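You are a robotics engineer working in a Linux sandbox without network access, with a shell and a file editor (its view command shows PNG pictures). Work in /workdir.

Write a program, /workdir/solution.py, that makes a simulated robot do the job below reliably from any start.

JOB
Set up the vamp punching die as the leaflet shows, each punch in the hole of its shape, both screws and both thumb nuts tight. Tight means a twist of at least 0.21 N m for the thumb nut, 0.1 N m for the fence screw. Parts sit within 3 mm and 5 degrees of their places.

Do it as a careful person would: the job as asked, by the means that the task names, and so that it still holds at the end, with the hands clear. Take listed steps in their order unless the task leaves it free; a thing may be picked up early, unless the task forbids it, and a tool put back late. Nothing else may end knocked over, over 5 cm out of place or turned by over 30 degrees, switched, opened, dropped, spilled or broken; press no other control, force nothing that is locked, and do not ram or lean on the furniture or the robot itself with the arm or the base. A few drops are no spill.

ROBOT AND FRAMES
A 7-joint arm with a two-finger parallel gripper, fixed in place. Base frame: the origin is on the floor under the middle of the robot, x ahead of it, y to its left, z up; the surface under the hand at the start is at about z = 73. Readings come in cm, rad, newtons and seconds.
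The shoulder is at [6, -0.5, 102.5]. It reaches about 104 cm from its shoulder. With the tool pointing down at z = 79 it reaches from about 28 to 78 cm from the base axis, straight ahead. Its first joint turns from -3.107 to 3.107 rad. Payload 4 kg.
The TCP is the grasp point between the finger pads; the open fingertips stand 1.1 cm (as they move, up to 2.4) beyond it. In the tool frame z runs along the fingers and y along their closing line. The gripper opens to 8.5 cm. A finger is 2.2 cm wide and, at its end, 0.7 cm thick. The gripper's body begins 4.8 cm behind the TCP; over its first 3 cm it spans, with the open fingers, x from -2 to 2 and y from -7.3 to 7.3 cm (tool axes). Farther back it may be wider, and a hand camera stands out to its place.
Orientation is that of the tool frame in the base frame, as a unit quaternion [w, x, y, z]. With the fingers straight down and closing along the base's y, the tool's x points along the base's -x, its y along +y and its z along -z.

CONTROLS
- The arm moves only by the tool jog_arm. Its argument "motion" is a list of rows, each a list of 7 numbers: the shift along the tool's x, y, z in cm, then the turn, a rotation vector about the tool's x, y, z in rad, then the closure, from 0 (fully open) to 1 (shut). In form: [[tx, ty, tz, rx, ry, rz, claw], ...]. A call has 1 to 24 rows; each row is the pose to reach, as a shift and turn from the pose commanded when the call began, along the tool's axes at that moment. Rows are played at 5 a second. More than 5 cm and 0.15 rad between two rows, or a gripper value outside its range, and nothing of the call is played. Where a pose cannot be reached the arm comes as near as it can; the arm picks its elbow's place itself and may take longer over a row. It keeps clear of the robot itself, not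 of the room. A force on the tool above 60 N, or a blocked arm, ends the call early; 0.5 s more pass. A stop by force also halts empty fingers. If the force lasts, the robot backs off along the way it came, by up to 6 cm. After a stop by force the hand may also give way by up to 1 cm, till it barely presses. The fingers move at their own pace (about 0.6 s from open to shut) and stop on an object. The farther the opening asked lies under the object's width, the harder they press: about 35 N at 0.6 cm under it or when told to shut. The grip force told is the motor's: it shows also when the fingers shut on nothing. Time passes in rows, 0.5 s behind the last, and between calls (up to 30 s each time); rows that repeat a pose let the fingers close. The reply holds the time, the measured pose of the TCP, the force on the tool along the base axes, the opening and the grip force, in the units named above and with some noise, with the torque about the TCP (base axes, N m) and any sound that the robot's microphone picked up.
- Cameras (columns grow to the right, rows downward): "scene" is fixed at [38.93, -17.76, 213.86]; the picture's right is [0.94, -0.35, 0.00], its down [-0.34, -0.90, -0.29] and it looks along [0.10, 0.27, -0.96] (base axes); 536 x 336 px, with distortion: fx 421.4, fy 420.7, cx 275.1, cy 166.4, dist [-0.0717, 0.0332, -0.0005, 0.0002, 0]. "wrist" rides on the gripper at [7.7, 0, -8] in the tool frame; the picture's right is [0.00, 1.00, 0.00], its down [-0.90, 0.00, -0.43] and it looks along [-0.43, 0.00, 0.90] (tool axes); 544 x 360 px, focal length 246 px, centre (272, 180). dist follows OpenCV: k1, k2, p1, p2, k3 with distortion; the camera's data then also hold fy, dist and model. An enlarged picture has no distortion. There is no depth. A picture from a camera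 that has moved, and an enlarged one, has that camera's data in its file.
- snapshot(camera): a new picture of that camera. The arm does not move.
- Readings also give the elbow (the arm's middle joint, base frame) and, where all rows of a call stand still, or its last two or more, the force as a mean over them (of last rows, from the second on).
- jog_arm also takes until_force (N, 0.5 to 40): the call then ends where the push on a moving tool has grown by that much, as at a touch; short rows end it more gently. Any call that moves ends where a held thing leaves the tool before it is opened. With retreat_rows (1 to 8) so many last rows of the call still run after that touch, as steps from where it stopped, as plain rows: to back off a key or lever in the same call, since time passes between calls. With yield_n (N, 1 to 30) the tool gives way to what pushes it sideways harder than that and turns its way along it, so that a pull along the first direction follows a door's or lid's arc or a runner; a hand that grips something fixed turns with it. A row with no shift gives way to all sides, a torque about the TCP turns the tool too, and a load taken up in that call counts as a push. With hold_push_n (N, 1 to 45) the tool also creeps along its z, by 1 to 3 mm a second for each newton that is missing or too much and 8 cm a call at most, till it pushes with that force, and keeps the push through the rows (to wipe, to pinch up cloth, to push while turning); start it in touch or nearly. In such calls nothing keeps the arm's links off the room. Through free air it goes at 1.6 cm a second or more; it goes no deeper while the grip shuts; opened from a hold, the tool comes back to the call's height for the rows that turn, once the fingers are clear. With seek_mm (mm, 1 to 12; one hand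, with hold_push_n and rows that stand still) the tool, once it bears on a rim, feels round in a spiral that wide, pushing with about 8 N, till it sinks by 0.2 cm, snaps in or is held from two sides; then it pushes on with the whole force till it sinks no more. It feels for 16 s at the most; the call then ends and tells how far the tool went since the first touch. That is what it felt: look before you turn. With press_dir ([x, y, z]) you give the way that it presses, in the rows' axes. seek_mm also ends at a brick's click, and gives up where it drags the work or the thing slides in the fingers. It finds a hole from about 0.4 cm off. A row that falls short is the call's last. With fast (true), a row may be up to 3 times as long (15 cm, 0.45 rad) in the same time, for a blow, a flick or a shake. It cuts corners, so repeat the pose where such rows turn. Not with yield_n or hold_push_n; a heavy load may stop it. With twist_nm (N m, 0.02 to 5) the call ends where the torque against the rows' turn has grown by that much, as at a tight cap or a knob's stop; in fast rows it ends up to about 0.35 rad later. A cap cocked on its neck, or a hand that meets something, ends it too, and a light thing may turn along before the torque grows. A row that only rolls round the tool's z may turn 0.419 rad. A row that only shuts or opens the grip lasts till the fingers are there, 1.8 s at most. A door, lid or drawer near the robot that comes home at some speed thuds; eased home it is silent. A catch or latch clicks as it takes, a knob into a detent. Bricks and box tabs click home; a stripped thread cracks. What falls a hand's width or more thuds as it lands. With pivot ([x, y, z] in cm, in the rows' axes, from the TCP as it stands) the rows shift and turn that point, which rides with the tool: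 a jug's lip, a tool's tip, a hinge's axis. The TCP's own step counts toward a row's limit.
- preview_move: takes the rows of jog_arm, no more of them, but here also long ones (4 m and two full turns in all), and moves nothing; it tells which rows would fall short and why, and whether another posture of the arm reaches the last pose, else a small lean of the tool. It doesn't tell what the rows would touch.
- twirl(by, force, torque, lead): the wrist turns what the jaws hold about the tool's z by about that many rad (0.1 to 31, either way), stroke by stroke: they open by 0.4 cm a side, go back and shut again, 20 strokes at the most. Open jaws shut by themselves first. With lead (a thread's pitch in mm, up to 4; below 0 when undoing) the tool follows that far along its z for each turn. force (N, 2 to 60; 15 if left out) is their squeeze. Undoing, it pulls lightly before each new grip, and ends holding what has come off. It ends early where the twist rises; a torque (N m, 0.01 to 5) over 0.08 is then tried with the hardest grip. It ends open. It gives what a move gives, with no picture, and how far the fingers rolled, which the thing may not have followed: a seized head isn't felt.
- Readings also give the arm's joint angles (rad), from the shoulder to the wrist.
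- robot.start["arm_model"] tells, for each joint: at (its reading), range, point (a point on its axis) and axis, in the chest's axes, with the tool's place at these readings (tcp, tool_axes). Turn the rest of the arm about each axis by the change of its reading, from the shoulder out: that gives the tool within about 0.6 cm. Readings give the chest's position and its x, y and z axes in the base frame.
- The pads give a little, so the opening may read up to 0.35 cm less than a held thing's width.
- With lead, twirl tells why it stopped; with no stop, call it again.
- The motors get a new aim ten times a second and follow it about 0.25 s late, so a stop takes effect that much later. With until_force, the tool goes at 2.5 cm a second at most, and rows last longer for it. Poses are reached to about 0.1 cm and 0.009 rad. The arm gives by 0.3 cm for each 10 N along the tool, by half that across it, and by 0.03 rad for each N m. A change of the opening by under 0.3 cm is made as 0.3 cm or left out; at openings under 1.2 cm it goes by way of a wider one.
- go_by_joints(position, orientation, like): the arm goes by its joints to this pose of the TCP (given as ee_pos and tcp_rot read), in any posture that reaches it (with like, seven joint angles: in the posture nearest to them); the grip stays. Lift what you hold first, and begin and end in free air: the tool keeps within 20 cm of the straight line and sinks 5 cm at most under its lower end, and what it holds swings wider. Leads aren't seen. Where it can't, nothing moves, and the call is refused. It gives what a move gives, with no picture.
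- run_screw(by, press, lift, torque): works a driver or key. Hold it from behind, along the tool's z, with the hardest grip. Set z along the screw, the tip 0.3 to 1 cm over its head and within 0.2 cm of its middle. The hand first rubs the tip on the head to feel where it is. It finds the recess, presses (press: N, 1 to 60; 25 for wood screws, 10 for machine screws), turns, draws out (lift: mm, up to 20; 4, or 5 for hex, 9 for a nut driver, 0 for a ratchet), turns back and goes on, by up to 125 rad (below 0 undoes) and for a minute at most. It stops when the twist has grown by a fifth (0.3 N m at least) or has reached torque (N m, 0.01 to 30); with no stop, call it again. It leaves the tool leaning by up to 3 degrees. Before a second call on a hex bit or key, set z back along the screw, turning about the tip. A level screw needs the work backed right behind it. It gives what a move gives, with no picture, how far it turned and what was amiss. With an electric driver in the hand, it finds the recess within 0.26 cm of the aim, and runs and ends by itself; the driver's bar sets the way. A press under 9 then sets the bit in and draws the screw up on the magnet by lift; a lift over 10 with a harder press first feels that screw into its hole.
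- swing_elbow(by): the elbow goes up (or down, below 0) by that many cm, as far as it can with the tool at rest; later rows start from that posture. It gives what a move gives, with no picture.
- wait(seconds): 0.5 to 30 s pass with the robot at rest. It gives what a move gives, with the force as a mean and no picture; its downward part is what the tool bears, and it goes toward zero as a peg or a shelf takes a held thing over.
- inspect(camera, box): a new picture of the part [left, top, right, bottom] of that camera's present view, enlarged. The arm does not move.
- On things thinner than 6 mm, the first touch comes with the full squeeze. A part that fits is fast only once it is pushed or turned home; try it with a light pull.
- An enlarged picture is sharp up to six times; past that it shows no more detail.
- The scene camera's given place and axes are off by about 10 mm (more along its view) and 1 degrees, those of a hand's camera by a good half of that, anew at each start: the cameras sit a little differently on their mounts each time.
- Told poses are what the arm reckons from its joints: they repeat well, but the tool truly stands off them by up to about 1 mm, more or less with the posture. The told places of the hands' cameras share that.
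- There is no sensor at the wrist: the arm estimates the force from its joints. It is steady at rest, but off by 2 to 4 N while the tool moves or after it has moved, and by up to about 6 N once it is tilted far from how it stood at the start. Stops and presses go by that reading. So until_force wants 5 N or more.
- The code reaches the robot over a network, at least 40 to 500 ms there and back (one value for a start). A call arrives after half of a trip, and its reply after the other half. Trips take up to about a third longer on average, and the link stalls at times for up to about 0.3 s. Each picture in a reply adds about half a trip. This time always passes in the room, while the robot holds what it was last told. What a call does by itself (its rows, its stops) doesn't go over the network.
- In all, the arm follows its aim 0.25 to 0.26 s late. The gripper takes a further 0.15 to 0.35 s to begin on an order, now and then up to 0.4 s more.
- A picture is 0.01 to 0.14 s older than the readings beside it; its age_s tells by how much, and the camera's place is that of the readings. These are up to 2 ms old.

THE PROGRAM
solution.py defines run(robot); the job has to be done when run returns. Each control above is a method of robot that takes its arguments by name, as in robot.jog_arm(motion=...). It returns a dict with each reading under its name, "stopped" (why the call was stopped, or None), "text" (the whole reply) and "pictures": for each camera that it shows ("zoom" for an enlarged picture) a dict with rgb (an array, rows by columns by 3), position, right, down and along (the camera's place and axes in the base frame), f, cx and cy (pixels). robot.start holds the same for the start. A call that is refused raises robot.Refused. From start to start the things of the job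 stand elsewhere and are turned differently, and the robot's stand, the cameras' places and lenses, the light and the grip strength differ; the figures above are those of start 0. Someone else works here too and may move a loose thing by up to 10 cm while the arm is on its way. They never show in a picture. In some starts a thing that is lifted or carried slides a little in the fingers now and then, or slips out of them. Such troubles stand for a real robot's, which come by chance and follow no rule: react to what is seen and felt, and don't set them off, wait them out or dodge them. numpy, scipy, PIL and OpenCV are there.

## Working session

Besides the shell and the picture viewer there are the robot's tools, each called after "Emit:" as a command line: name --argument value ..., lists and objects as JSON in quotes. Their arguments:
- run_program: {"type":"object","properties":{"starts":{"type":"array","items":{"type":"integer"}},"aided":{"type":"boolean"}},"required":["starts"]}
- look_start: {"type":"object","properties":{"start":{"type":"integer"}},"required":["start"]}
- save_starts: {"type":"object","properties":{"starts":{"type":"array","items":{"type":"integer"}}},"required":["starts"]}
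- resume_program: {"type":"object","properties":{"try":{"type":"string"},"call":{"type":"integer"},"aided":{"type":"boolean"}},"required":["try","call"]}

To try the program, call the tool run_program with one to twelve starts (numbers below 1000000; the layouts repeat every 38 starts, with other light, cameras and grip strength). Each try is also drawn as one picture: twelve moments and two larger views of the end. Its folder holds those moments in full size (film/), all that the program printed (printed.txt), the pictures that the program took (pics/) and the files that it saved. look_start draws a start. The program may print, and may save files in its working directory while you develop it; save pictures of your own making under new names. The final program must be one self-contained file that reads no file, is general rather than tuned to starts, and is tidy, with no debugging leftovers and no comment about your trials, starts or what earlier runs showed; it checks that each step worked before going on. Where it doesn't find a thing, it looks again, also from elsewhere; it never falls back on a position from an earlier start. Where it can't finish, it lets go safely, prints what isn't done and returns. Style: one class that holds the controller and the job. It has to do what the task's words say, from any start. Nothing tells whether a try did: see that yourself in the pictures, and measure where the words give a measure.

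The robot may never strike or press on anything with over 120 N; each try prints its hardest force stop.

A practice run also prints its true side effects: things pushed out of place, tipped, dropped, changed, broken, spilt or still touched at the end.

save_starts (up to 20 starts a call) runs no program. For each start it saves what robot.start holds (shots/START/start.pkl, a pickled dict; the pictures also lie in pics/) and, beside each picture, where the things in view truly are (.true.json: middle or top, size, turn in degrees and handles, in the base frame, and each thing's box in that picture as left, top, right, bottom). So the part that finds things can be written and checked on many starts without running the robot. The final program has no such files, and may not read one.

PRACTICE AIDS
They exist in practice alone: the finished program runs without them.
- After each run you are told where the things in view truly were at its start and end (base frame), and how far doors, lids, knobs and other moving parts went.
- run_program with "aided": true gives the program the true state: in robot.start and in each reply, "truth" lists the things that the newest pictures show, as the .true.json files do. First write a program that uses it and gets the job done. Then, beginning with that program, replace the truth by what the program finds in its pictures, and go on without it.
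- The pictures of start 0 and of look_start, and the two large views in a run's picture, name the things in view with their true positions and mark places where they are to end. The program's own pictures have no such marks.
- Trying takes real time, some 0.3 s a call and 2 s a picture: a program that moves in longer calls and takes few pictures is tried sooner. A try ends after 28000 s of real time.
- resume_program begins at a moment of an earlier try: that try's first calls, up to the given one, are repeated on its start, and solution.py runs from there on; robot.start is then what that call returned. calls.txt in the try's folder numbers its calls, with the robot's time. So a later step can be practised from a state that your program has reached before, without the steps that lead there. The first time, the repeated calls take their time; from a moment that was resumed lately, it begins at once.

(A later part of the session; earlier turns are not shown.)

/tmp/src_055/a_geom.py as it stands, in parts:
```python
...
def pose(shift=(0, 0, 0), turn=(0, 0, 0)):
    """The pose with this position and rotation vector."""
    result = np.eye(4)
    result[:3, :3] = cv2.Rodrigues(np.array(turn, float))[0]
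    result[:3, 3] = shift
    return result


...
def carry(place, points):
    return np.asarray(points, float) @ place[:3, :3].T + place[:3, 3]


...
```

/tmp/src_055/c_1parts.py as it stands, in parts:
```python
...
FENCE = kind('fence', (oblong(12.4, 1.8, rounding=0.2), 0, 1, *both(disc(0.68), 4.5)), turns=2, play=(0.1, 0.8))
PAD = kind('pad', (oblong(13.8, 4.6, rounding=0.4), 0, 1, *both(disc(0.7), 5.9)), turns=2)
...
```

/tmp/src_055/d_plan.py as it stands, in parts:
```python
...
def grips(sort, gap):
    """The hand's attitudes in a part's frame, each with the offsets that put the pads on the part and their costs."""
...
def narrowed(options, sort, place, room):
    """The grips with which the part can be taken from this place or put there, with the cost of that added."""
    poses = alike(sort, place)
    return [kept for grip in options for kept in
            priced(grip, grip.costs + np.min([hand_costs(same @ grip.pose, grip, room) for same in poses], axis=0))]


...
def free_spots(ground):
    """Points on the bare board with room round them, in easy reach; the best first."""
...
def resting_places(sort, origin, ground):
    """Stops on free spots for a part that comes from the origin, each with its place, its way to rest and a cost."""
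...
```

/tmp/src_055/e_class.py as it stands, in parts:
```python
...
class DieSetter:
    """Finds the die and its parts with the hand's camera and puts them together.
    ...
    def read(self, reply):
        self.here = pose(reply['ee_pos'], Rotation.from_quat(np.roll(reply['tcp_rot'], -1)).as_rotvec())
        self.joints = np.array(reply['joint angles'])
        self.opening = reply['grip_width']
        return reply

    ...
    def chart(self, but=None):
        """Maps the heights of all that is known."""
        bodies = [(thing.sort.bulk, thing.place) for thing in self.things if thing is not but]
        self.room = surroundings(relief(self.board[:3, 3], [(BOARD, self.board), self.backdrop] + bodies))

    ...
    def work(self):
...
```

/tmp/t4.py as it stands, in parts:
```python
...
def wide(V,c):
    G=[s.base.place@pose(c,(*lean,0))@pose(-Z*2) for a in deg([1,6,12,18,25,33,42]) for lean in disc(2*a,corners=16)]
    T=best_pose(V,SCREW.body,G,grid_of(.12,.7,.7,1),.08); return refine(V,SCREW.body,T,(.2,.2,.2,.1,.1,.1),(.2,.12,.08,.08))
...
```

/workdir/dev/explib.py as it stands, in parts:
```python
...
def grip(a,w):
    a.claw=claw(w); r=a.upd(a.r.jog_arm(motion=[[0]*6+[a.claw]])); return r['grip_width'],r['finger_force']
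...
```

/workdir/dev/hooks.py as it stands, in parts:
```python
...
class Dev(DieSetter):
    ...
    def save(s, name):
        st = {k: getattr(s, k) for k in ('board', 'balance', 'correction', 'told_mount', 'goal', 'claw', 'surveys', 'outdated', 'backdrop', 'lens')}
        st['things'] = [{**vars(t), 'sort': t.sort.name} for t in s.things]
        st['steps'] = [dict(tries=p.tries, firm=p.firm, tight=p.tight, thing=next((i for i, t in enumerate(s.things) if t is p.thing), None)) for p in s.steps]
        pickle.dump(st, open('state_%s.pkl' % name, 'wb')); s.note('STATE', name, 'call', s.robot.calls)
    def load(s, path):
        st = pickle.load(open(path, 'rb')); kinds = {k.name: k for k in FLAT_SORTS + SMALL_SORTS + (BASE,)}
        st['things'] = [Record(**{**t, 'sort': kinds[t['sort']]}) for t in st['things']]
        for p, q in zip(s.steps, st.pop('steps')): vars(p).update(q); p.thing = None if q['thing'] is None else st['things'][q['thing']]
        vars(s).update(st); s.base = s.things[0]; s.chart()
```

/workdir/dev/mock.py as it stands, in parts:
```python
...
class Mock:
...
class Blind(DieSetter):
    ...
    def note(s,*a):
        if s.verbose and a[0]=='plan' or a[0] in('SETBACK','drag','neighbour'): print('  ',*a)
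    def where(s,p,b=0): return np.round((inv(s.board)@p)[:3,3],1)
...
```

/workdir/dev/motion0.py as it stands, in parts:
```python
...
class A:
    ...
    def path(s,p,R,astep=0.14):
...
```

```bash
cd /workdir && head -50 runs/026_start21/log.txt | cut -c1-190; cat src/c_1parts.py; cat dev/run_main.py; cat dev/run_y.py
```

```text
   v0   v1   v2   v3   v4   v5   v6   v7[17 t30 r30 c4] calib 0.6403854618654782 0.5013204965941174 [-0.234 -0.516 -0.136] [ 0.004  0.002 -0.004] [ 49.932 -14.493  73.819] [-0.    0.   -1.57
[20 t38 r38 c4] level 73.81881960061403 0.0015630649616014125
   v8[22 t41 r41 c4] leaflet 0.6509093711241555 [4.06 20.48 -0.66 t61 h-6.5]
   v9   v10   v11   v12   v13   v14   v15   v16   v17   v18   v19   v20   v21   v22   v23   v24   v25   v26[58 t84 r91 c7] found guide plate [0.703]
[58 t84 r99 c9] found rack [0.745]
[58 t84 r105 c9] found strike plate [0.658]
[58 t84 r108 c10] found pad [0.739]
[58 t84 r113 c11] found fence [0.699 0.187]
[58 t84 r114 c11] found screw block [0.696]
[58 t84 r122 c13] found screwdriver [0.411]
[58 t84 r138 c15] found spring [1.021 0.981]
[58 t84 r154 c18] found large punch [0.635 0.104]
[58 t84 r204 c25] found slot punch [0.782 0.757 0.16  0.129]
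[58 t84 r236 c30] found diamond punch [0.777 0.709 0.139 0.123]
[58 t84 r264 c36] found round punch [0.757 0.71  0.093 0.075]
[58 t84 r271 c37] found bush [0.984 0.773]
[58 t84 r285 c40] found thumb nut [0.871 0.597 0.259]
[58 t84 r333 c50] found screw [0.609 0.606 0.321 0.239 0.14  0.134]
[58 t84 r333 c50] ['fence[-16.10 13.02 0.11 t0 h0.3]']
[58 t84 r333 c50] STATE s1 call 58
   v27   v28[62 t120 r356 c51] examine fence 0.75 [-16.06 13.05 0.10 t0 h0.3] was [-16.10 13.02 0.11 t0 h0.3]
[62 t120 r365 c57] neighbour pad
   v29   v30[66 t132 r374 c57] examine pad 0.75 [-22.00 8.53 0.07 t0 h-0.0] was [-22.02 8.52 0.11 t0 h-0.0]
[66 t132 r378 c60] plan pad [1.879] 4.6 0.35 [-38.99 7.04 -0.00 t0 h-154.4]
   v31[68 t139 r383 c60] last look 0.73 [ 0.037 -0.049  0.   ] tool [-24.00 8.53 2.47 t180 h180.0] [-0.068  0.831 -0.429  1.497  0.403  0.901  1.077]
[71 t145 r389 c60] gripped 0.0 4.6 4.6 [ 0.042 -0.     0.004]
   v32[74 t149 r394 c60] in hand [0. 0. 0.] [0. 0. 0.] 4.6
[75 t152 r397 c60] put -0.01 [-40.76 6.19 2.47 t180 h-154.4] [ 0.229  0.977 -0.487  1.377  0.513  0.916  1.169]
   v33   v34[82 t162 r405 c60] examine pad 0.73 [-39.04 6.97 0.08 t0 h25.3] was [-38.99 7.04 -0.00 t0 h25.6]
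   v35   v36[86 t168 r409 c61] examine fence 0.75 [-16.05 13.07 0.11 t0 h0.3] was [-16.06 13.06 0.10 t0 h0.3]
[86 t168 r410 c62] drag [-16.06 12.68 3.59 t180 h179.9] [-0.003 -3.    -0.   ]
   v37   v38[96 t190 r440 c62] examine fence 0.76 [-16.08 10.53 0.08 t0 h1.6] was [-16.06 10.08 0.11 t0 h0.3]
[96 t190 r444 c63] plan fence [1.073] 1.7999999999999998 0.35 seat
   v39[99 t195 r448 c63] last look 0.71 [ 0.047 -0.009  0.   ] tool [-16.06 10.53 2.74 t180 h-178.4] [-0.229  0.855 -0.457  1.447  0.424  0.937  1.251]
[102 t201 r454 c63] gripped -0.06 1.8 1.8 [ 0.061 -0.    -0.057]
   v40[107 t212 r465 c63] in hand [0. 0. 0.] [0. 0. 0.] 1.8
[108 t214 r469 c63] put 0.06 [-0.06 -3.70 4.28 t180 h-0.0] [-0.148  0.674  0.291  1.918 -0.326  0.597 -0.92 ]
   v41   v42   v43   v44[116 t224 r478 c64] die 0.45 [0.01 0.01 0.00 t0 h-0.0]
[116 t224 r478 c64] examine fence 0.67 [0.08 -3.72 1.74 t1 h-179.9] was [-0.00 -3.70 1.60 t0 h180.0]
[116 t224 r478 c64] SEATED fence [0.09 -3.75 1.60 t0 h-179.8]
[116 t224 r478 c64] STATE i0 call 116
   v45   v46[120 t230 r484 c65] examine screw 0.61 [-13.16 -2.20 0.28 t79 h-5.6] was [-13.24 -2.17 0.29 t83 h-7.1]
[120 t230 r502 c74] plan screw [0.605] 1.1 0.35 [30.69 -7.87 0.29 t82 h-140.3]
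   v47[123 t245 r510 c74] last look 0.59 [ 0.014  0.02  -0.   ] tool [-11.88 -2.24 2.70 t177 h178.8] [-0.368  0.546 -0.492  1.876  0.424  0.817  1.19 ]
[126 t253 r516 c74] gripped 0.01 1.08 1.1 [0.038 0.    0.003]
   v48[131 t264 r530 c74] in hand [0. 0. 0.] [ 0. -0.  0.] 1.08
[132 t267 r533 c74] put 0.05 [29.78 -6.77 2.68 t179 h-50.3] [-0.637  0.96   0.463  1.356 -0.48   0.935 -1.236]
   v49   v50[139 t277 r542 c74] examine screw 0.66 [15.34 -5.99 0.25 t79 h-14.1] was [15.28 -5.98 0.35 t84 h-13.0]
[139 t277 r548 c79] plan screw [1.691] 1.1 0.35 seat
   v51[142 t290 r554 c79] last look 0.57 [ 0.066  0.019 -0.   ] tool [18.49 -6.76 2.44 t124 h166.3] [-1.321  1.349 -0.695  0.915 -0.056  1.648  2.225]


# ---------------------------------------------------------------- the die's parts

def kind(name, *prisms, count=1, turns=0, flips=False, colour=None, lying=90, sure=0.38, drop=0.0, give=0.0,
         play=None, thread=None):
    """A sort of thing, best held by its first prism. It looks the same after 1/turns of a turn (0: any turn).

    Small parts have a colour and lie at an angle (degrees) when they fall over. From a support of sure on, a match
    in the pictures is trusted. A part is let go by drop over its seat, and a grip squashes it by give. It counts as
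    seated within its play (cm, degrees). A thread has a lead (mm), a length to go and the torque to reach.
    """
    body = shape(*prisms, spacing=0.14 if colour else 0.3, colour=colour, painted=len(prisms) if thread else 1)
    outline, bottom, top = prisms[0][:3]
    balance = np.average([corners.mean(0) for corners in body.corners], axis=0,
                         weights=[cv2.contourArea(np.float32(prism[0])) * (prism[2] - prism[1]) for prism in prisms])
    return Record(name=name, body=body, bulk=body, count=count, turns=turns, flips=flips, colour=colour, drop=drop,
                  give=give, thread=thread, sure=sure, lying=deg(lying), prisms=prisms, outline=outline,
                  grip=(bottom, top), balance=balance, play=play or (0.3, 4.5 if colour else 1.5),
                  spot=body.middle if colour == 'grey' else Z * (bottom + top) / 2, sockets=[])


def both(outline, x, y=0):
    return [outline + (-x, y), outline + (x, y)]


def punch(name, shank, head, count, turns, colour, drop=0.6):
    return kind(name, (head, 2.3, 3.7), (shank, 0.25, 2.3), (shank * 0.6, 0, 0.25),
                count=count, turns=turns, colour=colour, drop=drop)


POST_HOLES = both(disc(1.1), 8.4)
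THREADS = (-4.5, -3.7, 1.6), (4.5, -3.7, 1.6)
BASE = kind('base', (oblong(20.4, 10, rounding=0.58), 0, 1.6, *both(disc(0.58), 4.5, -3.7)),
            *[(post, 1.6, 6.6) for post in both(disc(1), 8.4, 1.5)],
            *[(thread, 6.6, 8.55) for thread in both(disc(0.8), 8.4, 1.5)],
            *[(dowel, 1.6, 2.3) for dowel in both(disc(0.5), 5.9, 1.5)], turns=1, sure=0.11)
FENCE = kind('fence', (oblong(12.4, 1.8, rounding=0.2), 0, 1, *both(disc(0.68), 4.5)), turns=2, play=(0.1, 0.8))
PAD = kind('pad', (oblong(13.8, 4.6, rounding=0.4), 0, 1, *both(disc(0.7), 5.9)), turns=2)
GUIDE = kind('guide plate', (oblong(19.8, 5.6, rounding=0.5), 0, 1, *POST_HOLES, *both(disc(0.9), 4.6, 1.3),
                             *both(diamond(0.8), 1.5, 1.3), *both(oblong(1.3, 0.6), 3.1, -1.3), disc(1.2, 0, -1.3)),
             turns=1)
STRIKE = kind('strike plate', (oblong(19.8, 4.4, rounding=0.5), 0, 0.8, *POST_HOLES), (disc(2.6), 0.8, 2.4), turns=2)
SCREW = kind('screw', (disc(1.1), 1.77, 2.1), (disc(0.56), 0.1, 1.77), (disc(0.35), 0, 0.1),
             (disc(0.85), 2.1, 2.22, disc(0.58)), count=2, colour='grey', lying=82, drop=0.5, play=(0.5, 21),
             thread=Record(lead=1, length=0.57, tight=0.1, torque=0.17))
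SPRING = kind('spring', (disc(2.4), 0, 2.4, disc(1.1)), count=2, flips=True, colour='red', drop=0.1, give=0.5)
BUSH = kind('bush', (disc(1.9), 0, 1.4, disc(1.1)), count=2, flips=True, colour='bronze', drop=0.1)
NUT = kind('thumb nut', (disc(3), 0.5, 1.6, disc(0.8)), (disc(1.8), 0, 0.5), count=2, colour='black', drop=-0.1,
           play=(0.3, 8), thread=Record(lead=1.25, length=0.72, tight=0.21, torque=0.32))
BOSS = shape(NUT.prisms[1], spacing=0.14)
LARGE = punch('large punch', disc(1.1), disc(1.7), 1, 0, 'red')
SLOT = punch('slot punch', oblong(1.2, 0.5), oblong(1.7, 1.2), 2, 2, 'blue', drop=1)
DIAMOND = punch('diamond punch', oblong(0.7, 0.7), oblong(1.2, 1.2), 2, 4, 'green')
ROUND = punch('round punch', disc(0.8), disc(1.4), 2, 0, 'gold')
RACK = kind('rack', (oblong(18.4, 8.4, rounding=0.4), 0, 1.2, disc(0.9, -4.8, 2.5), diamond(0.8, 0, 2.5),
                     oblong(1.3, 0.6, 4.8, 2.5), oblong(1.3, 0.6, -7.2, -2.5), disc(1.2, -2.4, -2.5),
                     disc(0.9, 2.4, -2.5), diamond(0.8, 7.2, -2.5)), turns=1)
BLOCK = kind('screw block', (oblong(8, 2.65, rounding=0.3), 0, 1.2, *both(disc(0.6), 2.2)), turns=2)
DRIVER = kind('screwdriver', (oblong(10.4, 3.1, -4.45, rounding=1.1), 1.1, 1.5), (oblong(10, 0.6, 5.75), 1.1, 1.5),
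              turns=1, sure=0.25)
DRIVER.bulk = shape((oblong(11.2, 3.7, -4.45), 0, 3.4), (oblong(10.5, 1, 5.75), 0, 2), spacing=99)
LETTERING = shape((oblong(6.4, 1, 0, -1.8), 1.55, 1.6), spacing=99, colour='grey')
BOARD = shape((oblong(88.8, 38.8, 0, -4), -0.9, 0), (oblong(88.8, 1.5, 0, 14.65), 0, 1.2), spacing=1)
FLOOR = shape((oblong(130, 9, 0, -29.7), -1, -0.9), spacing=99)
LEAFLET = shape((oblong(41.8, 30.4, 0, 15.2), -0.1, 0), spacing=1)
STAND = shape((oblong(43, 32, 0, 15.2), -3, 0.5), spacing=99)
BACKDROP = shape(*[(oblong(90, 20, 0, 28 + 2.3 * step), 0, 4 + 4 * step) for step in range(7)], spacing=99)
FLAT_SORTS = GUIDE, RACK, STRIKE, PAD, FENCE, BLOCK, DRIVER
SMALL_SORTS = SPRING, LARGE, SLOT, DIAMOND, ROUND, BUSH, NUT, SCREW


def pair(sort, x, y, z, angle=0):
    return [(sort, pose((side * x, y, z), Z * angle)) for side in (-1, 1)]


LEAFLET_STEPS = [
    (FENCE, pose((0, -3.7, 1.6))), *pair(SCREW, 4.5, -3.7, 1.43), (PAD, pose((0, 1.5, 1.6))),
    *pair(SPRING, 8.4, 1.5, 1.6), (GUIDE, pose((0, 1.5, 4))), *pair(DIAMOND, 1.5, 2.8, 2.7, np.pi / 4),
    *pair(SLOT, 3.1, 0.2, 2.7), (LARGE, pose((0, 0.2, 2.7))), *pair(ROUND, 4.6, 2.8, 2.7),
    *pair(BUSH, 8.4, 1.5, 5), (STRIKE, pose((0, 1.5, 6.4))), *pair(NUT, 8.4, 1.5, 7.92)]
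FENCE.sockets, BLOCK.sockets = pair(SCREW, 4.5, 0, -0.17), pair(SCREW, 2.2, 0, 0.57)
RACK.sockets = [(sort, pose((x, y, 0), Z * np.pi / 4 * (sort is DIAMOND))) for sort, x, y in (
    (ROUND, -4.8, 2.5), (DIAMOND, 0, 2.5), (SLOT, 4.8, 2.5),
    (SLOT, -7.2, -2.5), (LARGE, -2.4, -2.5), (ROUND, 2.4, -2.5), (DIAMOND, 7.2, -2.5))]
PART_NAMES = [sort.name for sort, _ in LEAFLET_STEPS]
import traceback
class Run(Dev):
    def install(s, step):
        super().install(step)
        if s.is_seated(step): s.save('i%d' % [i for i, p in enumerate(s.steps) if p is step][0])
    def tighten(s, step):
        super().tighten(step); s.note('TIGHT' if step.tight else 'turned', s.where(step.thing.place)); s.save('t%d' % s.robot.calls)
    def survey(s):
        if s.surveys >= 10: raise RuntimeError('too many surveys')
        super().survey()
    def find_things(s, views):
        super().find_things(views); s.note([t.sort.name[:5] + '?' * (not t.trusted) + s.where(t.place) for t in s.things if t.sort is s.open_steps()[0].sort or not t.trusted]); s.save('s%d' % s.surveys)
def run(robot):
    s = Run(robot)
    try: s.work()
    except Exception: s.note(traceback.format_exc()); print('stopped early')
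import traceback
exec(open('/workdir/dev/recess.py').read())
class T(Dev):
    home = None
    def photo(s, *a):
        v = super().photo(*a)
        if s.home is not None: print(' angle %.1f' % recess(v, s.home)[0], file=s.log, end='')
        return v
    def pull_tight(s, sort, home, opening):
        s.home = home
        try: return super().pull_tight(sort, home, opening)
        finally: s.home = None
def run(robot):
    s = T(robot); s.load('/workdir/runs/034_start88/state_t257.pkl'); s.goal = s.here
    for k in (1, 2, 1, 2, 1):
        step = s.steps[k]
        try:
            step.tight = False; step.firm = True; s.tighten(step); s.note('result', k, step.tight)
        except Exception: s.note(traceback.format_exc())
```

```bash
cd /workdir && sed -n 55,100p runs/056_start2035/calls.txt | tr '\n' ';'; echo; ls runs/056_start2035/pics | grep png | sed -n 20,60p | tr '\n' ' '; cat dev/mock.py | head -60; cat src/build.sh; cat dev/*dev*.py 2>/dev/null | head -70
```

```text
55 82.8 s inspect;56 84.6 s jog_arm;57 84.6 s inspect;58 118.4 s jog_arm;59 118.5 s inspect;60 122.1 s jog_arm;61 122.1 s inspect;62 132.0 s jog_arm;63 132.1 s inspect;64 134.7 s jog_arm;65 134.7 s inspect;66 142.0 s jog_arm;67 143.2 s jog_arm;68 143.2 s inspect;69 144.0 s jog_arm;70 147.3 s jog_arm;71 148.9 s jog_arm;72 150.1 s jog_arm;73 151.5 s jog_arm;74 153.1 s jog_arm;75 156.0 s jog_arm;76 157.2 s jog_arm;77 157.2 s inspect;78 159.0 s jog_arm;79 159.1 s inspect;80 161.5 s jog_arm;81 161.5 s inspect;82 163.3 s jog_arm;83 163.4 s inspect;84 166.0 s jog_arm;85 166.1 s inspect;86 167.9 s jog_arm;87 167.9 s inspect;88 170.7 s jog_arm;89 170.8 s inspect;90 172.6 s jog_arm;91 172.7 s inspect;92 175.5 s jog_arm;93 175.6 s inspect;94 177.3 s jog_arm;95 177.4 s inspect;96 179.6 s jog_arm;97 179.7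 s inspect;98 181.4 s jog_arm;99 181.5 s inspect;100 184.1 s jog_arm;
048_zoom.png 050_zoom.png 052_zoom.png 055_zoom.png 057_zoom.png 059_zoom.png 062_zoom.png 064_zoom.png 066_zoom.png 069_zoom.png 072_zoom.png 074_zoom.png 077_zoom.png 079_zoom.png 083_zoom.png 093_zoom.png 096_zoom.png 098_zoom.png 100_zoom.png 102_zoom.png 105_zoom.png 107_zoom.png 109_zoom.png 111_zoom.png 114_zoom.png 116_zoom.png 118_zoom.png 120_zoom.png 122_zoom.png 126_zoom.png 128_zoom.png 130_zoom.png 133_zoom.png 135_zoom.png 137_zoom.png 139_zoom.png 142_zoom.png 145_zoom.png 147_zoom.png 149_zoom.png 153_zoom.png exec(open('/workdir/dev/all.py').read())
KINDS={k.name:k for k in FLAT_SORTS+SMALL_SORTS+(BASE,)}
steadied=lambda view,whole,place: view
class Mock:
    class Refused(Exception): pass
    def __init__(s,st):
        s.start=pickle.load(open(f'/workdir/shots/{st}/start.pkl','rb')); s.T=nudged(hand(0.3),(50,15,105)); s.q=joints_for(s.T); s.w=8.5; s.t=0; s.calls=0; s.me=None; s.warned=0
        s.start.update(s.reply())
    def reply(s,stopped=None):
        return {'ee_pos':s.T[:3,3],'tcp_rot':np.roll(Rotation.from_matrix(s.T[:3,:3]).as_quat(),1),'joint angles':s.q,'grip_width':s.w,'stopped':stopped,'text':'','time_s':s.t,'fingers rolled':16,'force':[0,0,0]}
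    def jog_arm(s,motion,**k):
        assert 1<=len(motion)<=24; base=s.T; bad={}; s.calls+=1; s.t+=0.9+len(motion)*.2; prev=np.eye(4)
        for r in motion:
            P=pose(r[:3],r[3:6]); assert 0<=r[6]<=1
            assert norm(P[:3,3]-prev[:3,3])<=5 and norm(turn_of(inv(prev)@P))<=.15,('row too long',norm(P[:3,3]-prev[:3,3]),norm(turn_of(inv(prev)@P)))
            prev=P; s.T=base@P; q=s.q+min((wrap(p-s.q) for p in postures(s.T)),key=norm)
            if norm(tool_at(q)[:3,3]-s.T[:3,3])>.05: bad['reach']=round(norm(tool_at(q)[:3,3]-s.T[:3,3]),2)
            if abs(q[4:]).max()>3.05 or abs(q[5])>2.04: bad['limit']=q
            if abs(q-s.q).max()>.6: bad['jump']=(s.q,q)
            s.q=q
            if s.me and s.me.room:
                d=sunk(s.me.room.ground,carry(s.T,np.concatenate(hand_points(max(round(s.w,1),.1),max(round(s.w,1),.1)))))
                if d>max(0.02,bad.get('hit',(0,))[0]): bad['hit']=(round(float(d),2),s.me.where(s.T))
        if bad:
            import traceback; fs=[f.name for f in traceback.extract_stack()][-6:-3]
            if 'drag' not in fs and 'feel_level' not in fs and s.warned<6: s.warned+=1; print('   !!',(s.me.open_steps() or s.me.steps)[0].sort.name,fs,bad)
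        w=8.5*(1-r[6]); s.w=s.width if w<0.1 else w
        return s.reply()
    def go_by_joints(s,position,orientation,like): s.q=np.array(like); s.T=tool_at(like); return s.reply()
    def twirl(s,**k): print('   twirl',k,s.me.where(s.T)); s.T=nudged(s.T,-Z*0.25*k['lead']); return s.reply('the twist rose to the torque asked for')
    def swing_elbow(s,by): return s.reply()
class Blind(DieSetter):
    verbose=False
    def note(s,*a):
        if s.verbose and a[0]=='plan' or a[0] in('SETBACK','drag','neighbour'): print('  ',*a)
    def where(s,p,b=0): return np.round((inv(s.board)@p)[:3,3],1)
    def find_die(s):
        s.board=s.S['frame']; s.told_mount=s.S['told_mount']; s.correction=s.S['correction']; s.set_board(s.board); s.robot.width=0.; s.feel_level()
    def find_leaflet(s):
        super().find_leaflet(); s.backdrop=STAND,s.board@pose((3,19.5,-.9))@pose(turn=X*deg(60)); s.chart()
    def photo(s,points,margin): return Record(eye=np.eye(4),blockers=[],opening=s.opening,rgb=np.ones((4,4,3)))
    def find_things(s,views):
        assert s.surveys==1,'second survey'
        s.things=[s.base]+[Record(sort=KINDS[n],place=p,seated=False,trusted=True) for n,p in pickle.load(open(f'runs/019_start{s.st}/things.pkl','rb')) if n!='base']
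        for t in s.things[1:]:
            t.place=settled([],t.sort,t.place,s.footing(t))
            if 'flip' in sys.argv and t.sort.colour and t.place[2,2]>.99 and t.sort is not SPRING: t.place=t.place@pose(Z*t.sort.body.top,X*np.pi)
        s.outdated=False
        s.chart()
    def drag(s,thing): s.robot.width=0.; s.drags=getattr(s,'drags',0)+1; assert s.drags<4,'drags'; return super().drag(thing)
    def grasp(s,thing,grip): s.robot.width=grip.width; super().grasp(thing,grip)
refine=lambda views,body,place,*a:(0.7,place)
best_pose=lambda views,body,places,*a:places[len(places)//2]
find_in_hand=lambda views,sort,expected,*a:expected
track=locate=lambda views,sort,place,*a:(0.7,place)
find_small=lambda *a:[]
open_pixels=lambda v:np.zeros((4,4))
slide=lambda views,body,places,shifts,blur:np.zeros(np.shape(shifts)[:2])
if __name__=='__main__':
  for st in eval(sys.argv[1]):
#!/bin/sh
# usage: build.sh [dev run file]
cd /workdir
if [ -n "$1" ]; then cat src/[a-y]_*.py dev/hooks.py $1 > solution.py; else cat src/[a-z]_*.py | grep -v '^ *self\.note(' > solution.py; fi
```

```bash
cd /workdir && python3 - <<'E'
import glob,cv2,numpy as np,os
fs=sorted(glob.glob('runs/056_start2035/pics/*_zoom.png'),key=lambda f:int(os.path.basename(f).split('_')[0]))
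sel=fs[27:35]+fs[54:70]
ims=[]
for f in sel:
    im=cv2.resize(cv2.imread(f),(300,200)); cv2.putText(im,os.path.basename(f)[:3],(5,20),0,0.7,(0,0,255),2); ims.append(im)
cv2.imwrite('/tmp/m.png',np.vstack([np.hstack(ims[i:i+4]) for i in range(0,24,4)]))
E
cat dev/hooks.py
```

```text
# ======== development hooks
import pickle, time
np.set_printoptions(precision=3, suppress=True, linewidth=200)
class Spy:
    def __init__(s, robot): s.r = robot; s.calls = 0; s.time = robot.start['time_s']; s.f = open('calls.log', 'w'); s.truth = robot.start.get('truth')
    def __getattr__(s, name):
        a = getattr(s.r, name)
        if name in ('start', 'Refused'): return a
        def call(**kw):
            s.calls += 1
            try: r = a(**kw)
            except s.r.Refused as e: print(s.calls, name, kw, 'REFUSED', e, file=s.f, flush=True); raise
            s.time = r.get('time_s', s.time)
            if name != 'inspect': print(s.calls, name, len(kw.get('motion', [])), {k: v for k, v in kw.items() if k != 'motion'}, r['text'].replace('\n', ' | ')[:900], file=s.f, flush=True)
            return r
        return call
class Dev(DieSetter):
    def __init__(s, robot):
        s.log = open('log.txt', 'w'); s.shots = []; s.t0 = time.time()
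        if 'wrist' not in robot.start.get('pictures', {}): robot.start['pictures'] = robot.snapshot(camera='wrist')['pictures']
        super().__init__(Spy(robot))
    def note(s, *a): print('[%d t%.0f r%.0f c%.0f]' % (s.robot.calls, s.robot.time, time.time() - s.t0, time.process_time()), *a, file=s.log, flush=True)
    def photo(s, *a, **k):
        v = super().photo(*a, **k); v.n = len(s.shots); s.shots.append(0); print('   v%d' % v.n, file=s.log, end='')
        pickle.dump(vars(v), open('v%03d.pkl' % v.n, 'wb')); return v
    def where(s, place, board=False):
        D = inv(s.board if board else s.base.place) @ place
        return '[%.2f %.2f %.2f t%.0f h%.1f]' % (*D[:3, 3], np.degrees(np.arccos(np.clip(D[2, 2], -1, 1))), np.degrees(np.arctan2(D[1, 0], D[0, 0])))
    def save(s, name):
        st = {k: getattr(s, k) for k in ('board', 'balance', 'correction', 'told_mount', 'goal', 'claw', 'surveys', 'outdated', 'backdrop', 'lens')}
        st['things'] = [{**vars(t), 'sort': t.sort.name} for t in s.things]
        st['steps'] = [dict(tries=p.tries, firm=p.firm, tight=p.tight, thing=next((i for i, t in enumerate(s.things) if t is p.thing), None)) for p in s.steps]
        pickle.dump(st, open('state_%s.pkl' % name, 'wb')); s.note('STATE', name, 'call', s.robot.calls)
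    def load(s, path):
        st = pickle.load(open(path, 'rb')); kinds = {k.name: k for k in FLAT_SORTS + SMALL_SORTS + (BASE,)}
        st['things'] = [Record(**{**t, 'sort': kinds[t['sort']]}) for t in st['things']]
        for p, q in zip(s.steps, st.pop('steps')): vars(p).update(q); p.thing = None if q['thing'] is None else st['things'][q['thing']]
        vars(s).update(st); s.base = s.things[0]; s.chart()
```

View /tmp/m.png

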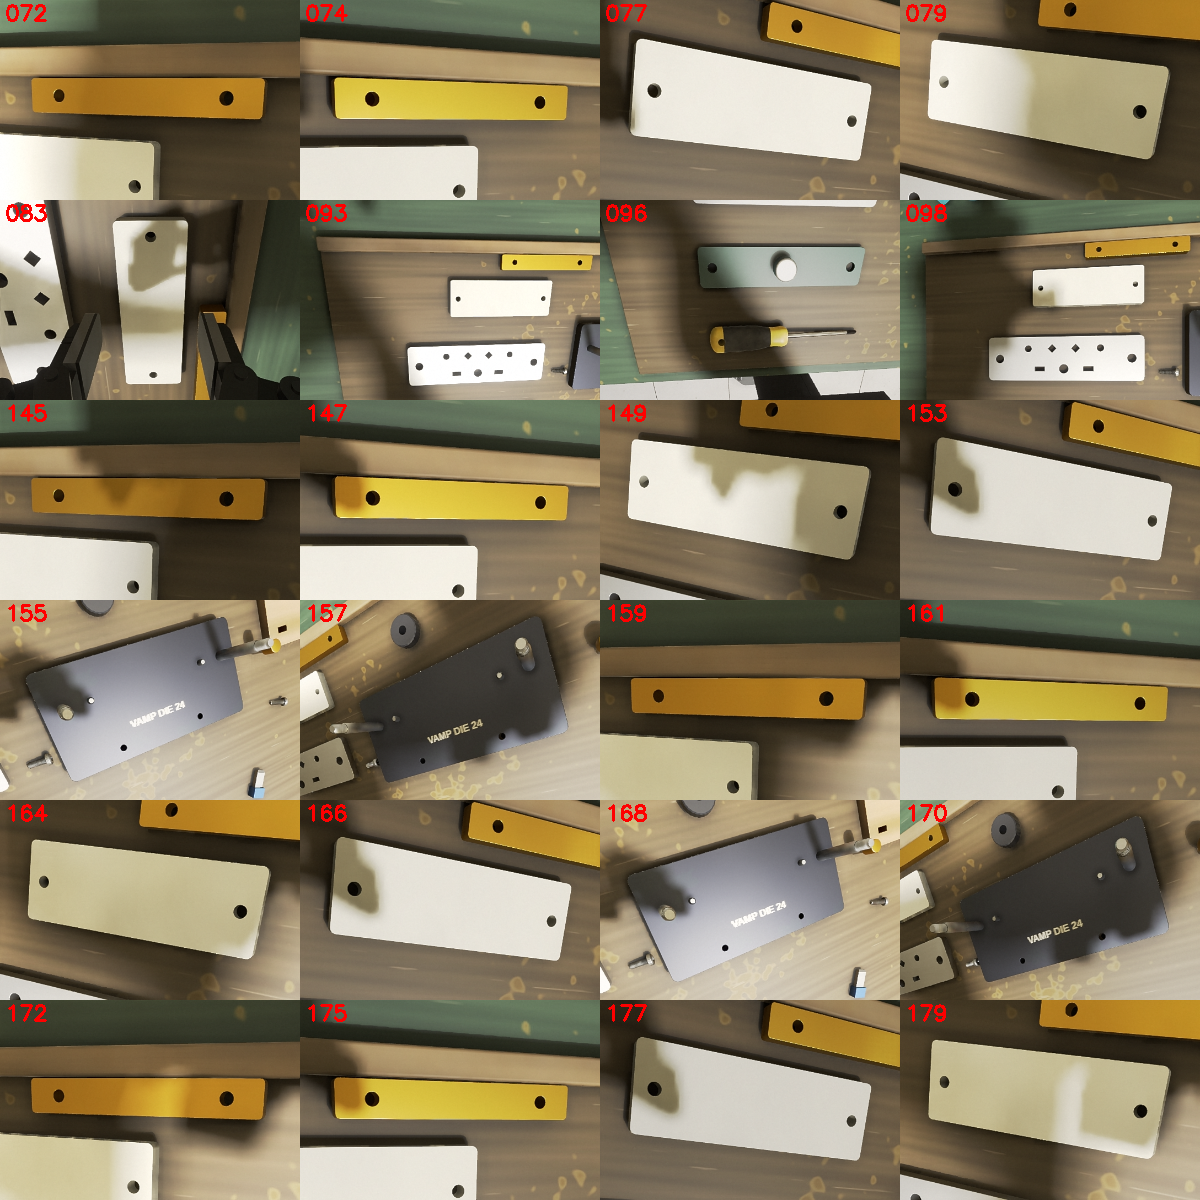

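```bash
cd /workdir && cat dev/all.py; cat runs/056_start2035/pics/072_zoom.json; ls runs/056_start2035/pics | head -8; cat > dev/replay.py <<'E'
# replays the recorded pictures of a final-build run through the program with a mock arm
import sys; argv=sys.argv; 
src=open('/workdir/dev/mock.py').read()
exec(open('/workdir/dev/all.py').read())
exec(src[src.index('class Mock'):src.index('class Blind')])
exec(open('/workdir/dev/hooks.py').read())
import json,glob,os
RUN='/workdir/runs/'+argv[1]
fs=sorted(glob.glob(RUN+'/pics/*_zoom.png'),key=lambda f:int(os.path.basename(f).split('_')[0]))
def pic(f):
    j=json.load(open(f[:-3]+'json')); j['rgb']=cv2.imread(f)[...,::-1].copy(); return j
E
```

```text
import glob
for f in sorted(glob.glob('/workdir/src/[a-y]_*.py'))+['/workdir/dev/vlib.py']: exec(compile(open(f).read(),f,'exec'))
{"position": [62.63, -6.87, 96.79], "right": [0.0241, -0.9282, -0.3711], "down": [-0.9698, -0.1119, 0.2167], "along": [-0.2426, 0.3546, -0.903], "f": 869.6, "cx": 258.5, "cy": 382.7, "age_s": 0.021}000_scene.json
000_scene.png
000_wrist.json
000_wrist.png
005_zoom.json
005_zoom.png
007_zoom.json
007_zoom.png
```

Emit:
save_starts --starts '[2035]'

```text
shots/2035: start.pkl, pics/000_scene.true.json, pics/000_wrist.true.json
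```

```bash
cd /workdir && cat >> dev/replay.py <<'E'
class Re(Mock):
    n=0; width=0.; slip=False
    def inspect(s,**k):
        p=pic(fs[s.n]); s.n+=1; return {'pictures':{'zoom':p}}
    def reply(s,stopped=None):
        r=super().reply(stopped); return r
class R(Dev):
    grasps=0
    def grasp(s,thing,grip):
        s.robot.r.width=grip.width; super().grasp(thing,grip); s.robot.r.width=0.
    def feel_level(s): pass
    def photo(s,*a): return DieSetter.photo(s,*a)
    def shift(s,thing,seat):
        r=super().shift(thing,seat); s.note('shift',thing.sort.name,r)
        if not r and thing.sort is PAD: s.save('stuck'); sys.exit()
        return r
os.makedirs('/tmp/rep',exist_ok=True); os.chdir('/tmp/rep')
m=Re(int(argv[1].split('start')[1])); st=pickle.load(open(f'/workdir/shots/{argv[1].split("start")[1]}/start.pkl','rb')); m.start=st
m.T=pose(st['ee_pos'],Rotation.from_quat(np.roll(st['tcp_rot'],-1)).as_rotvec()); m.q=np.array(st['joint angles'])
R(m).work()
E
export OPENBLAS_NUM_THREADS=1; time python3 dev/replay.py 056_start2035 2>&1 | tail -5; sed 's/   v[0-9]*//g' /tmp/rep/log.txt | cut -c1-170
```

```text
[16 t19 r3 c4] calib 0.6099416772567391 0.48543875368529893 [ 0.481 -0.129 -1.216] [0.008 0.001 0.006] [ 49.953 -14.496  73.811] [ 0.     0.    -1.572]
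[18 t21 r4 c4] leaflet 0.6627673766961357 [4.00 20.51 -0.65 t61 h-6.5]
[54 t68 r6 c7] found guide plate [0.68]
[54 t68 r8 c8] found rack [0.737]
[54 t68 r9 c9] found strike plate [0.654]
[54 t68 r9 c10] found pad [0.712]
[54 t68 r10 c11] found fence [0.658 0.146]
[54 t68 r10 c11] found screw block [0.681]
[54 t68 r12 c13] found screwdriver [0.404]
[54 t68 r14 c15] found spring [0.957 0.931]
[54 t68 r16 c17] found large punch [0.633 0.111]
[54 t68 r23 c24] found slot punch [0.772 0.674 0.152 0.139]
[54 t68 r27 c29] found diamond punch [0.763 0.683 0.139 0.115]
[54 t68 r32 c34] found round punch [0.668 0.646 0.073 0.069]
[54 t68 r33 c36] found bush [0.998 0.743]
[54 t68 r36 c39] found thumb nut [0.897 0.62  0.254]
[54 t68 r45 c48] found screw [0.624 0.599 0.249 0.208 0.105 0.087]
[58 t76 r45 c48] examine fence 0.68 [-16.07 13.01 0.13 t0 h0.4] was [-16.06 13.00 0.16 t0 h0.4]
[58 t76 r46 c49] shift fence False
[58 t76 r51 c54] neighbour pad
[62 t81 r51 c55] examine pad 0.73 [-22.00 8.47 0.10 t0 h-0.0] was [-21.98 8.50 0.13 t0 h0.0]
[62 t81 r55 c58] plan pad [1.844] 4.6 0.35 [-38.51 7.46 -0.00 t0 h160.1]
[65 t86 r55 c58] last look 0.68 [ 0.022 -0.049  0.   ] tool [-24.00 8.46 2.47 t180 h180.0] [ 0.179  0.781  0.     1.508 -0.     0.853  1.39 ]
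[68 t91 r55 c58] gripped 0.0 4.6 4.6 [-0. -0.  0.]
[71 t96 r55 c58] SETBACK the pad has slipped out 
[116 t155 r58 c61] die 0.51 [-0.00 -0.00 0.00 t0 h0.0]
[116 t155 r60 c63] found guide plate [0.684]
[116 t155 r62 c65] found rack [0.722]
[116 t155 r63 c66] found strike plate [0.649]
[116 t155 r63 c67] found pad [0.72]
[116 t155 r64 c68] found fence [0.689 0.167]
[116 t155 r65 c68] found screw block [0.668]
[116 t155 r67 c70] found screwdriver [0.435]
[116 t155 r69 c73] found spring [0.947 0.941]
[116 t155 r71 c76] found large punch [0.671 0.085]
[116 t155 r79 c84] found slot punch [0.823 0.593 0.17  0.143]
[116 t155 r84 c90] found diamond punch [0.722 0.719 0.127 0.125]
[116 t155 r91 c97] found round punch [0.717 0.683 0.356 0.35  0.074 0.056]
[116 t155 r93 c99] found bush [0.906 0.678]
[116 t155 r97 c103] found thumb nut [0.798 0.561 0.281 0.221 0.16 ]
[116 t155 r107 c114] found screw [0.605 0.557 0.316 0.128 0.088 0.001]
[120 t162 r107 c114] examine fence 0.76 [-16.08 13.02 0.11 t0 h0.2] was [-16.08 13.01 0.11 t0 h0.4]
[120 t162 r108 c115] shift fence False
[120 t162 r110 c117] neighbour pad
[124 t167 r110 c117] examine pad 0.69 [-22.04 8.51 0.12 t0 h-0.1] was [-22.06 8.51 0.11 t0 h-0.1]
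[124 t167 r111 c118] shift pad False
[124 t167 r111 c118] STATE stuck call 124
real	1m51.350s
user	1m55.039s
sys	0m2.751s
```

```bash
cd /workdir && cp /tmp/rep/state_stuck.pkl dev/state_stuck2035.pkl && cat > dev/t_stuck.py <<'E'
import sys
src=open('/workdir/dev/mock.py').read()
exec(open('/workdir/dev/all.py').read())
exec(src[src.index('class Mock'):src.index('class Blind')])
exec(open('/workdir/dev/hooks.py').read())
import os; os.chdir('/tmp/rep')
s=Dev(Mock(2035)); s.load('/workdir/dev/state_stuck2035.pkl')
pad=[t for t in s.things if t.sort is PAD][0]; fence=[t for t in s.things if t.sort is FENCE][0]
if __name__=='__main__':
    for t in s.things: print(t.sort.name,t.trusted,s.where(t.place))
    s.chart(but=pad); room=s.room
    for gap in (.35,.17):
        o=grips(PAD,gap); p=narrowed(o,PAD,pad.place,room); print(gap,len(o),len(p))
    print([np.round(carry(inv(s.board),p),1) for p in free_spots(room.wide)])
    st=resting_places(PAD,pad.place,room.wide); print([s.where(x.place) for x in st])
    h=room.wide.heights-room.wide.level
    cv2.imwrite('/tmp/m.png',np.uint8(np.clip(100+h*40,0,255)))
E
export OPENBLAS_NUM_THREADS=1; python3 dev/t_stuck.py; grep -n "def relief" -A42 src/c_search.py src/b_vision.py src/a_geom.py | cut -d- -f3- | cut -c1-130; grep -n "def chart" -A8 src/e_class.py
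```

```text
base True [0.00 -0.00 0.00 t0 h0.0]
guide plate True [-25.00 -0.51 0.07 t0 h0.1]
rack True [24.97 4.56 0.15 t0 h0.1]
strike plate True [-24.97 -9.51 0.07 t0 h0.1]
pad True [-22.04 8.50 0.12 t0 h-0.1]
fence True [-16.08 13.02 0.11 t0 h0.2]
screw block True [0.01 -17.00 -0.11 t0 h-0.1]
screwdriver True [-20.64 12.39 -0.39 t0 h0.2]
spring True [-2.67 -13.89 2.51 t180 h-91.5]
spring True [6.17 11.94 0.11 t1 h88.8]
large punch True [4.61 -24.03 -0.83 t1 h89.1]
slot punch True [29.71 10.23 0.76 t90 h82.9]
slot punch True [11.71 -13.70 0.71 t90 h-25.4]
diamond punch True [38.33 16.51 -0.81 t0 h156.5]
diamond punch True [37.20 -11.04 0.08 t1 h105.8]
round punch True [19.61 -20.74 0.08 t0 h91.0]
round punch True [13.97 0.74 0.10 t0 h89.3]
bush True [40.41 -7.55 0.13 t2 h88.7]
bush True [24.31 -13.32 0.09 t2 h91.6]
thumb nut True [-2.11 9.43 0.11 t2 h91.7]
thumb nut True [9.17 -22.75 0.09 t5 h90.9]
screw True [-13.19 -2.17 0.32 t83 h-5.8]
screw True [15.32 -5.97 0.38 t83 h-14.1]
0.35 25 0
0.17 25 0
[array([30., -7.,  0.]), array([ 32. , -17.5,   0. ]), array([-38.5,   7.5,  -0. ]), array([24., -6.,  0.]), array([ 39., -18.,   0.]), array([-40.5,   1.5,  -0. ])]
['[-38.50 7.47 -0.00 t0 h-154.9]', '[-38.50 7.47 -0.00 t0 h160.1]', '[30.01 -6.97 0.00 t0 h-5.2]', '[-40.50 1.47 -0.00 t0 h74.8]', '[32.02 -17.47 0.00 t0 h119.7]', '[39.02 -17.96 0.00 t0 h25.9]', '[39.02 -17.96 0.00 t0 h70.9]', '[39.02 -17.96 0.00 t0 h-19.1]']
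src/c_search.py:8:def relief(middle, bodies):
    """A map of how high the bodies (body, place) stand over each cell round the middle, a point on the board."""
    corner, heights = middle[:2] - 55, np.full((1100, 1100), middle[2] - 0.9, np.float32)
    for body, place in bodies:
        for corners, planes in zip(body.corners, body.hulls):
            cells = (carry(place, corners)[:, :2] - corner) / CELL
            window = tuple(slice(*np.clip((low, high + 2), 0, len(heights)).astype(int))
                           for low, high in zip(cells.min(0), cells.max(0)))
            x, y = (axis * CELL + start for axis, start in zip(np.ogrid[window], corner))
            top, bottom = np.inf, -np.inf
            for a, b, c, d in planes @ inv(place):
                level = -(a * x + b * y + d) / (c if abs(c) > 1e-4 else 1e-4)
                top, bottom = (np.minimum(top, level), bottom) if c >= -1e-4 else (top, np.maximum(bottom, level))
            heights[window] = np.maximum(heights[window], np.where(top >= bottom, top, 0))
    return Record(corner=corner, heights=heights, level=middle[2])


def widened(ground, margin):
    """The map with everything on it grown sideways by the margin, or shrunk if that is below zero."""
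    size = 2 * round(abs(margin) / CELL) + 1
    grow = cv2.dilate if margin > 0 else cv2.erode
    return changed(ground, heights=grow(ground.heights, cv2.getStructuringElement(cv2.MORPH_ELLIPSE, (size, size))))


def height_at(ground, points):
    cells = ((points[..., :2] - ground.corner) / CELL + 0.5).astype(int).clip(0, len(ground.heights) - 1)
    return ground.heights[cells[..., 0], cells[..., 1]]


def sunk(ground, points):
    """How far the deepest of the points lies under the map's surface."""
    return (height_at(ground, points) - points[..., 2]).max(-1)


# ---------------------------------------------------------------- recognising parts

def attitudes(sort, tilts):
    """Ways that a part may be turned, with its axis at these angles from upright."""
    result = []
    for tilt in tilts:
        steps = 32 if np.sin(tilt) < 0.1 else 4 if np.sin(tilt) > 0.98 else 16
        spins = circle_of(steps)[:steps // sort.turns] if sort.turns else [0]
        result += [pose(turn=Z * heading) @ pose(turn=Y * tilt) @ pose(turn=Z * spin)
289:    def chart(self, but=None):
290-        """Maps the heights of all that is known."""
291-        bodies = [(thing.sort.bulk, thing.place) for thing in self.things if thing is not but]
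292-        self.room = surroundings(relief(self.board[:3, 3], [(BOARD, self.board), self.backdrop] + bodies))
293-
294-    def footing(self, but=None):
295-        """The map of what a loose part may rest on; the fence does not rest on the screws that stand in it."""
296-        bodies = [pair for pair in self.bodies(but) if not (but and but.sort is FENCE and pair[0] is SCREW.bulk)]
297-        return widened(relief(self.board[:3, 3], [(BOARD, self.board)] + bodies), -0.1)
```

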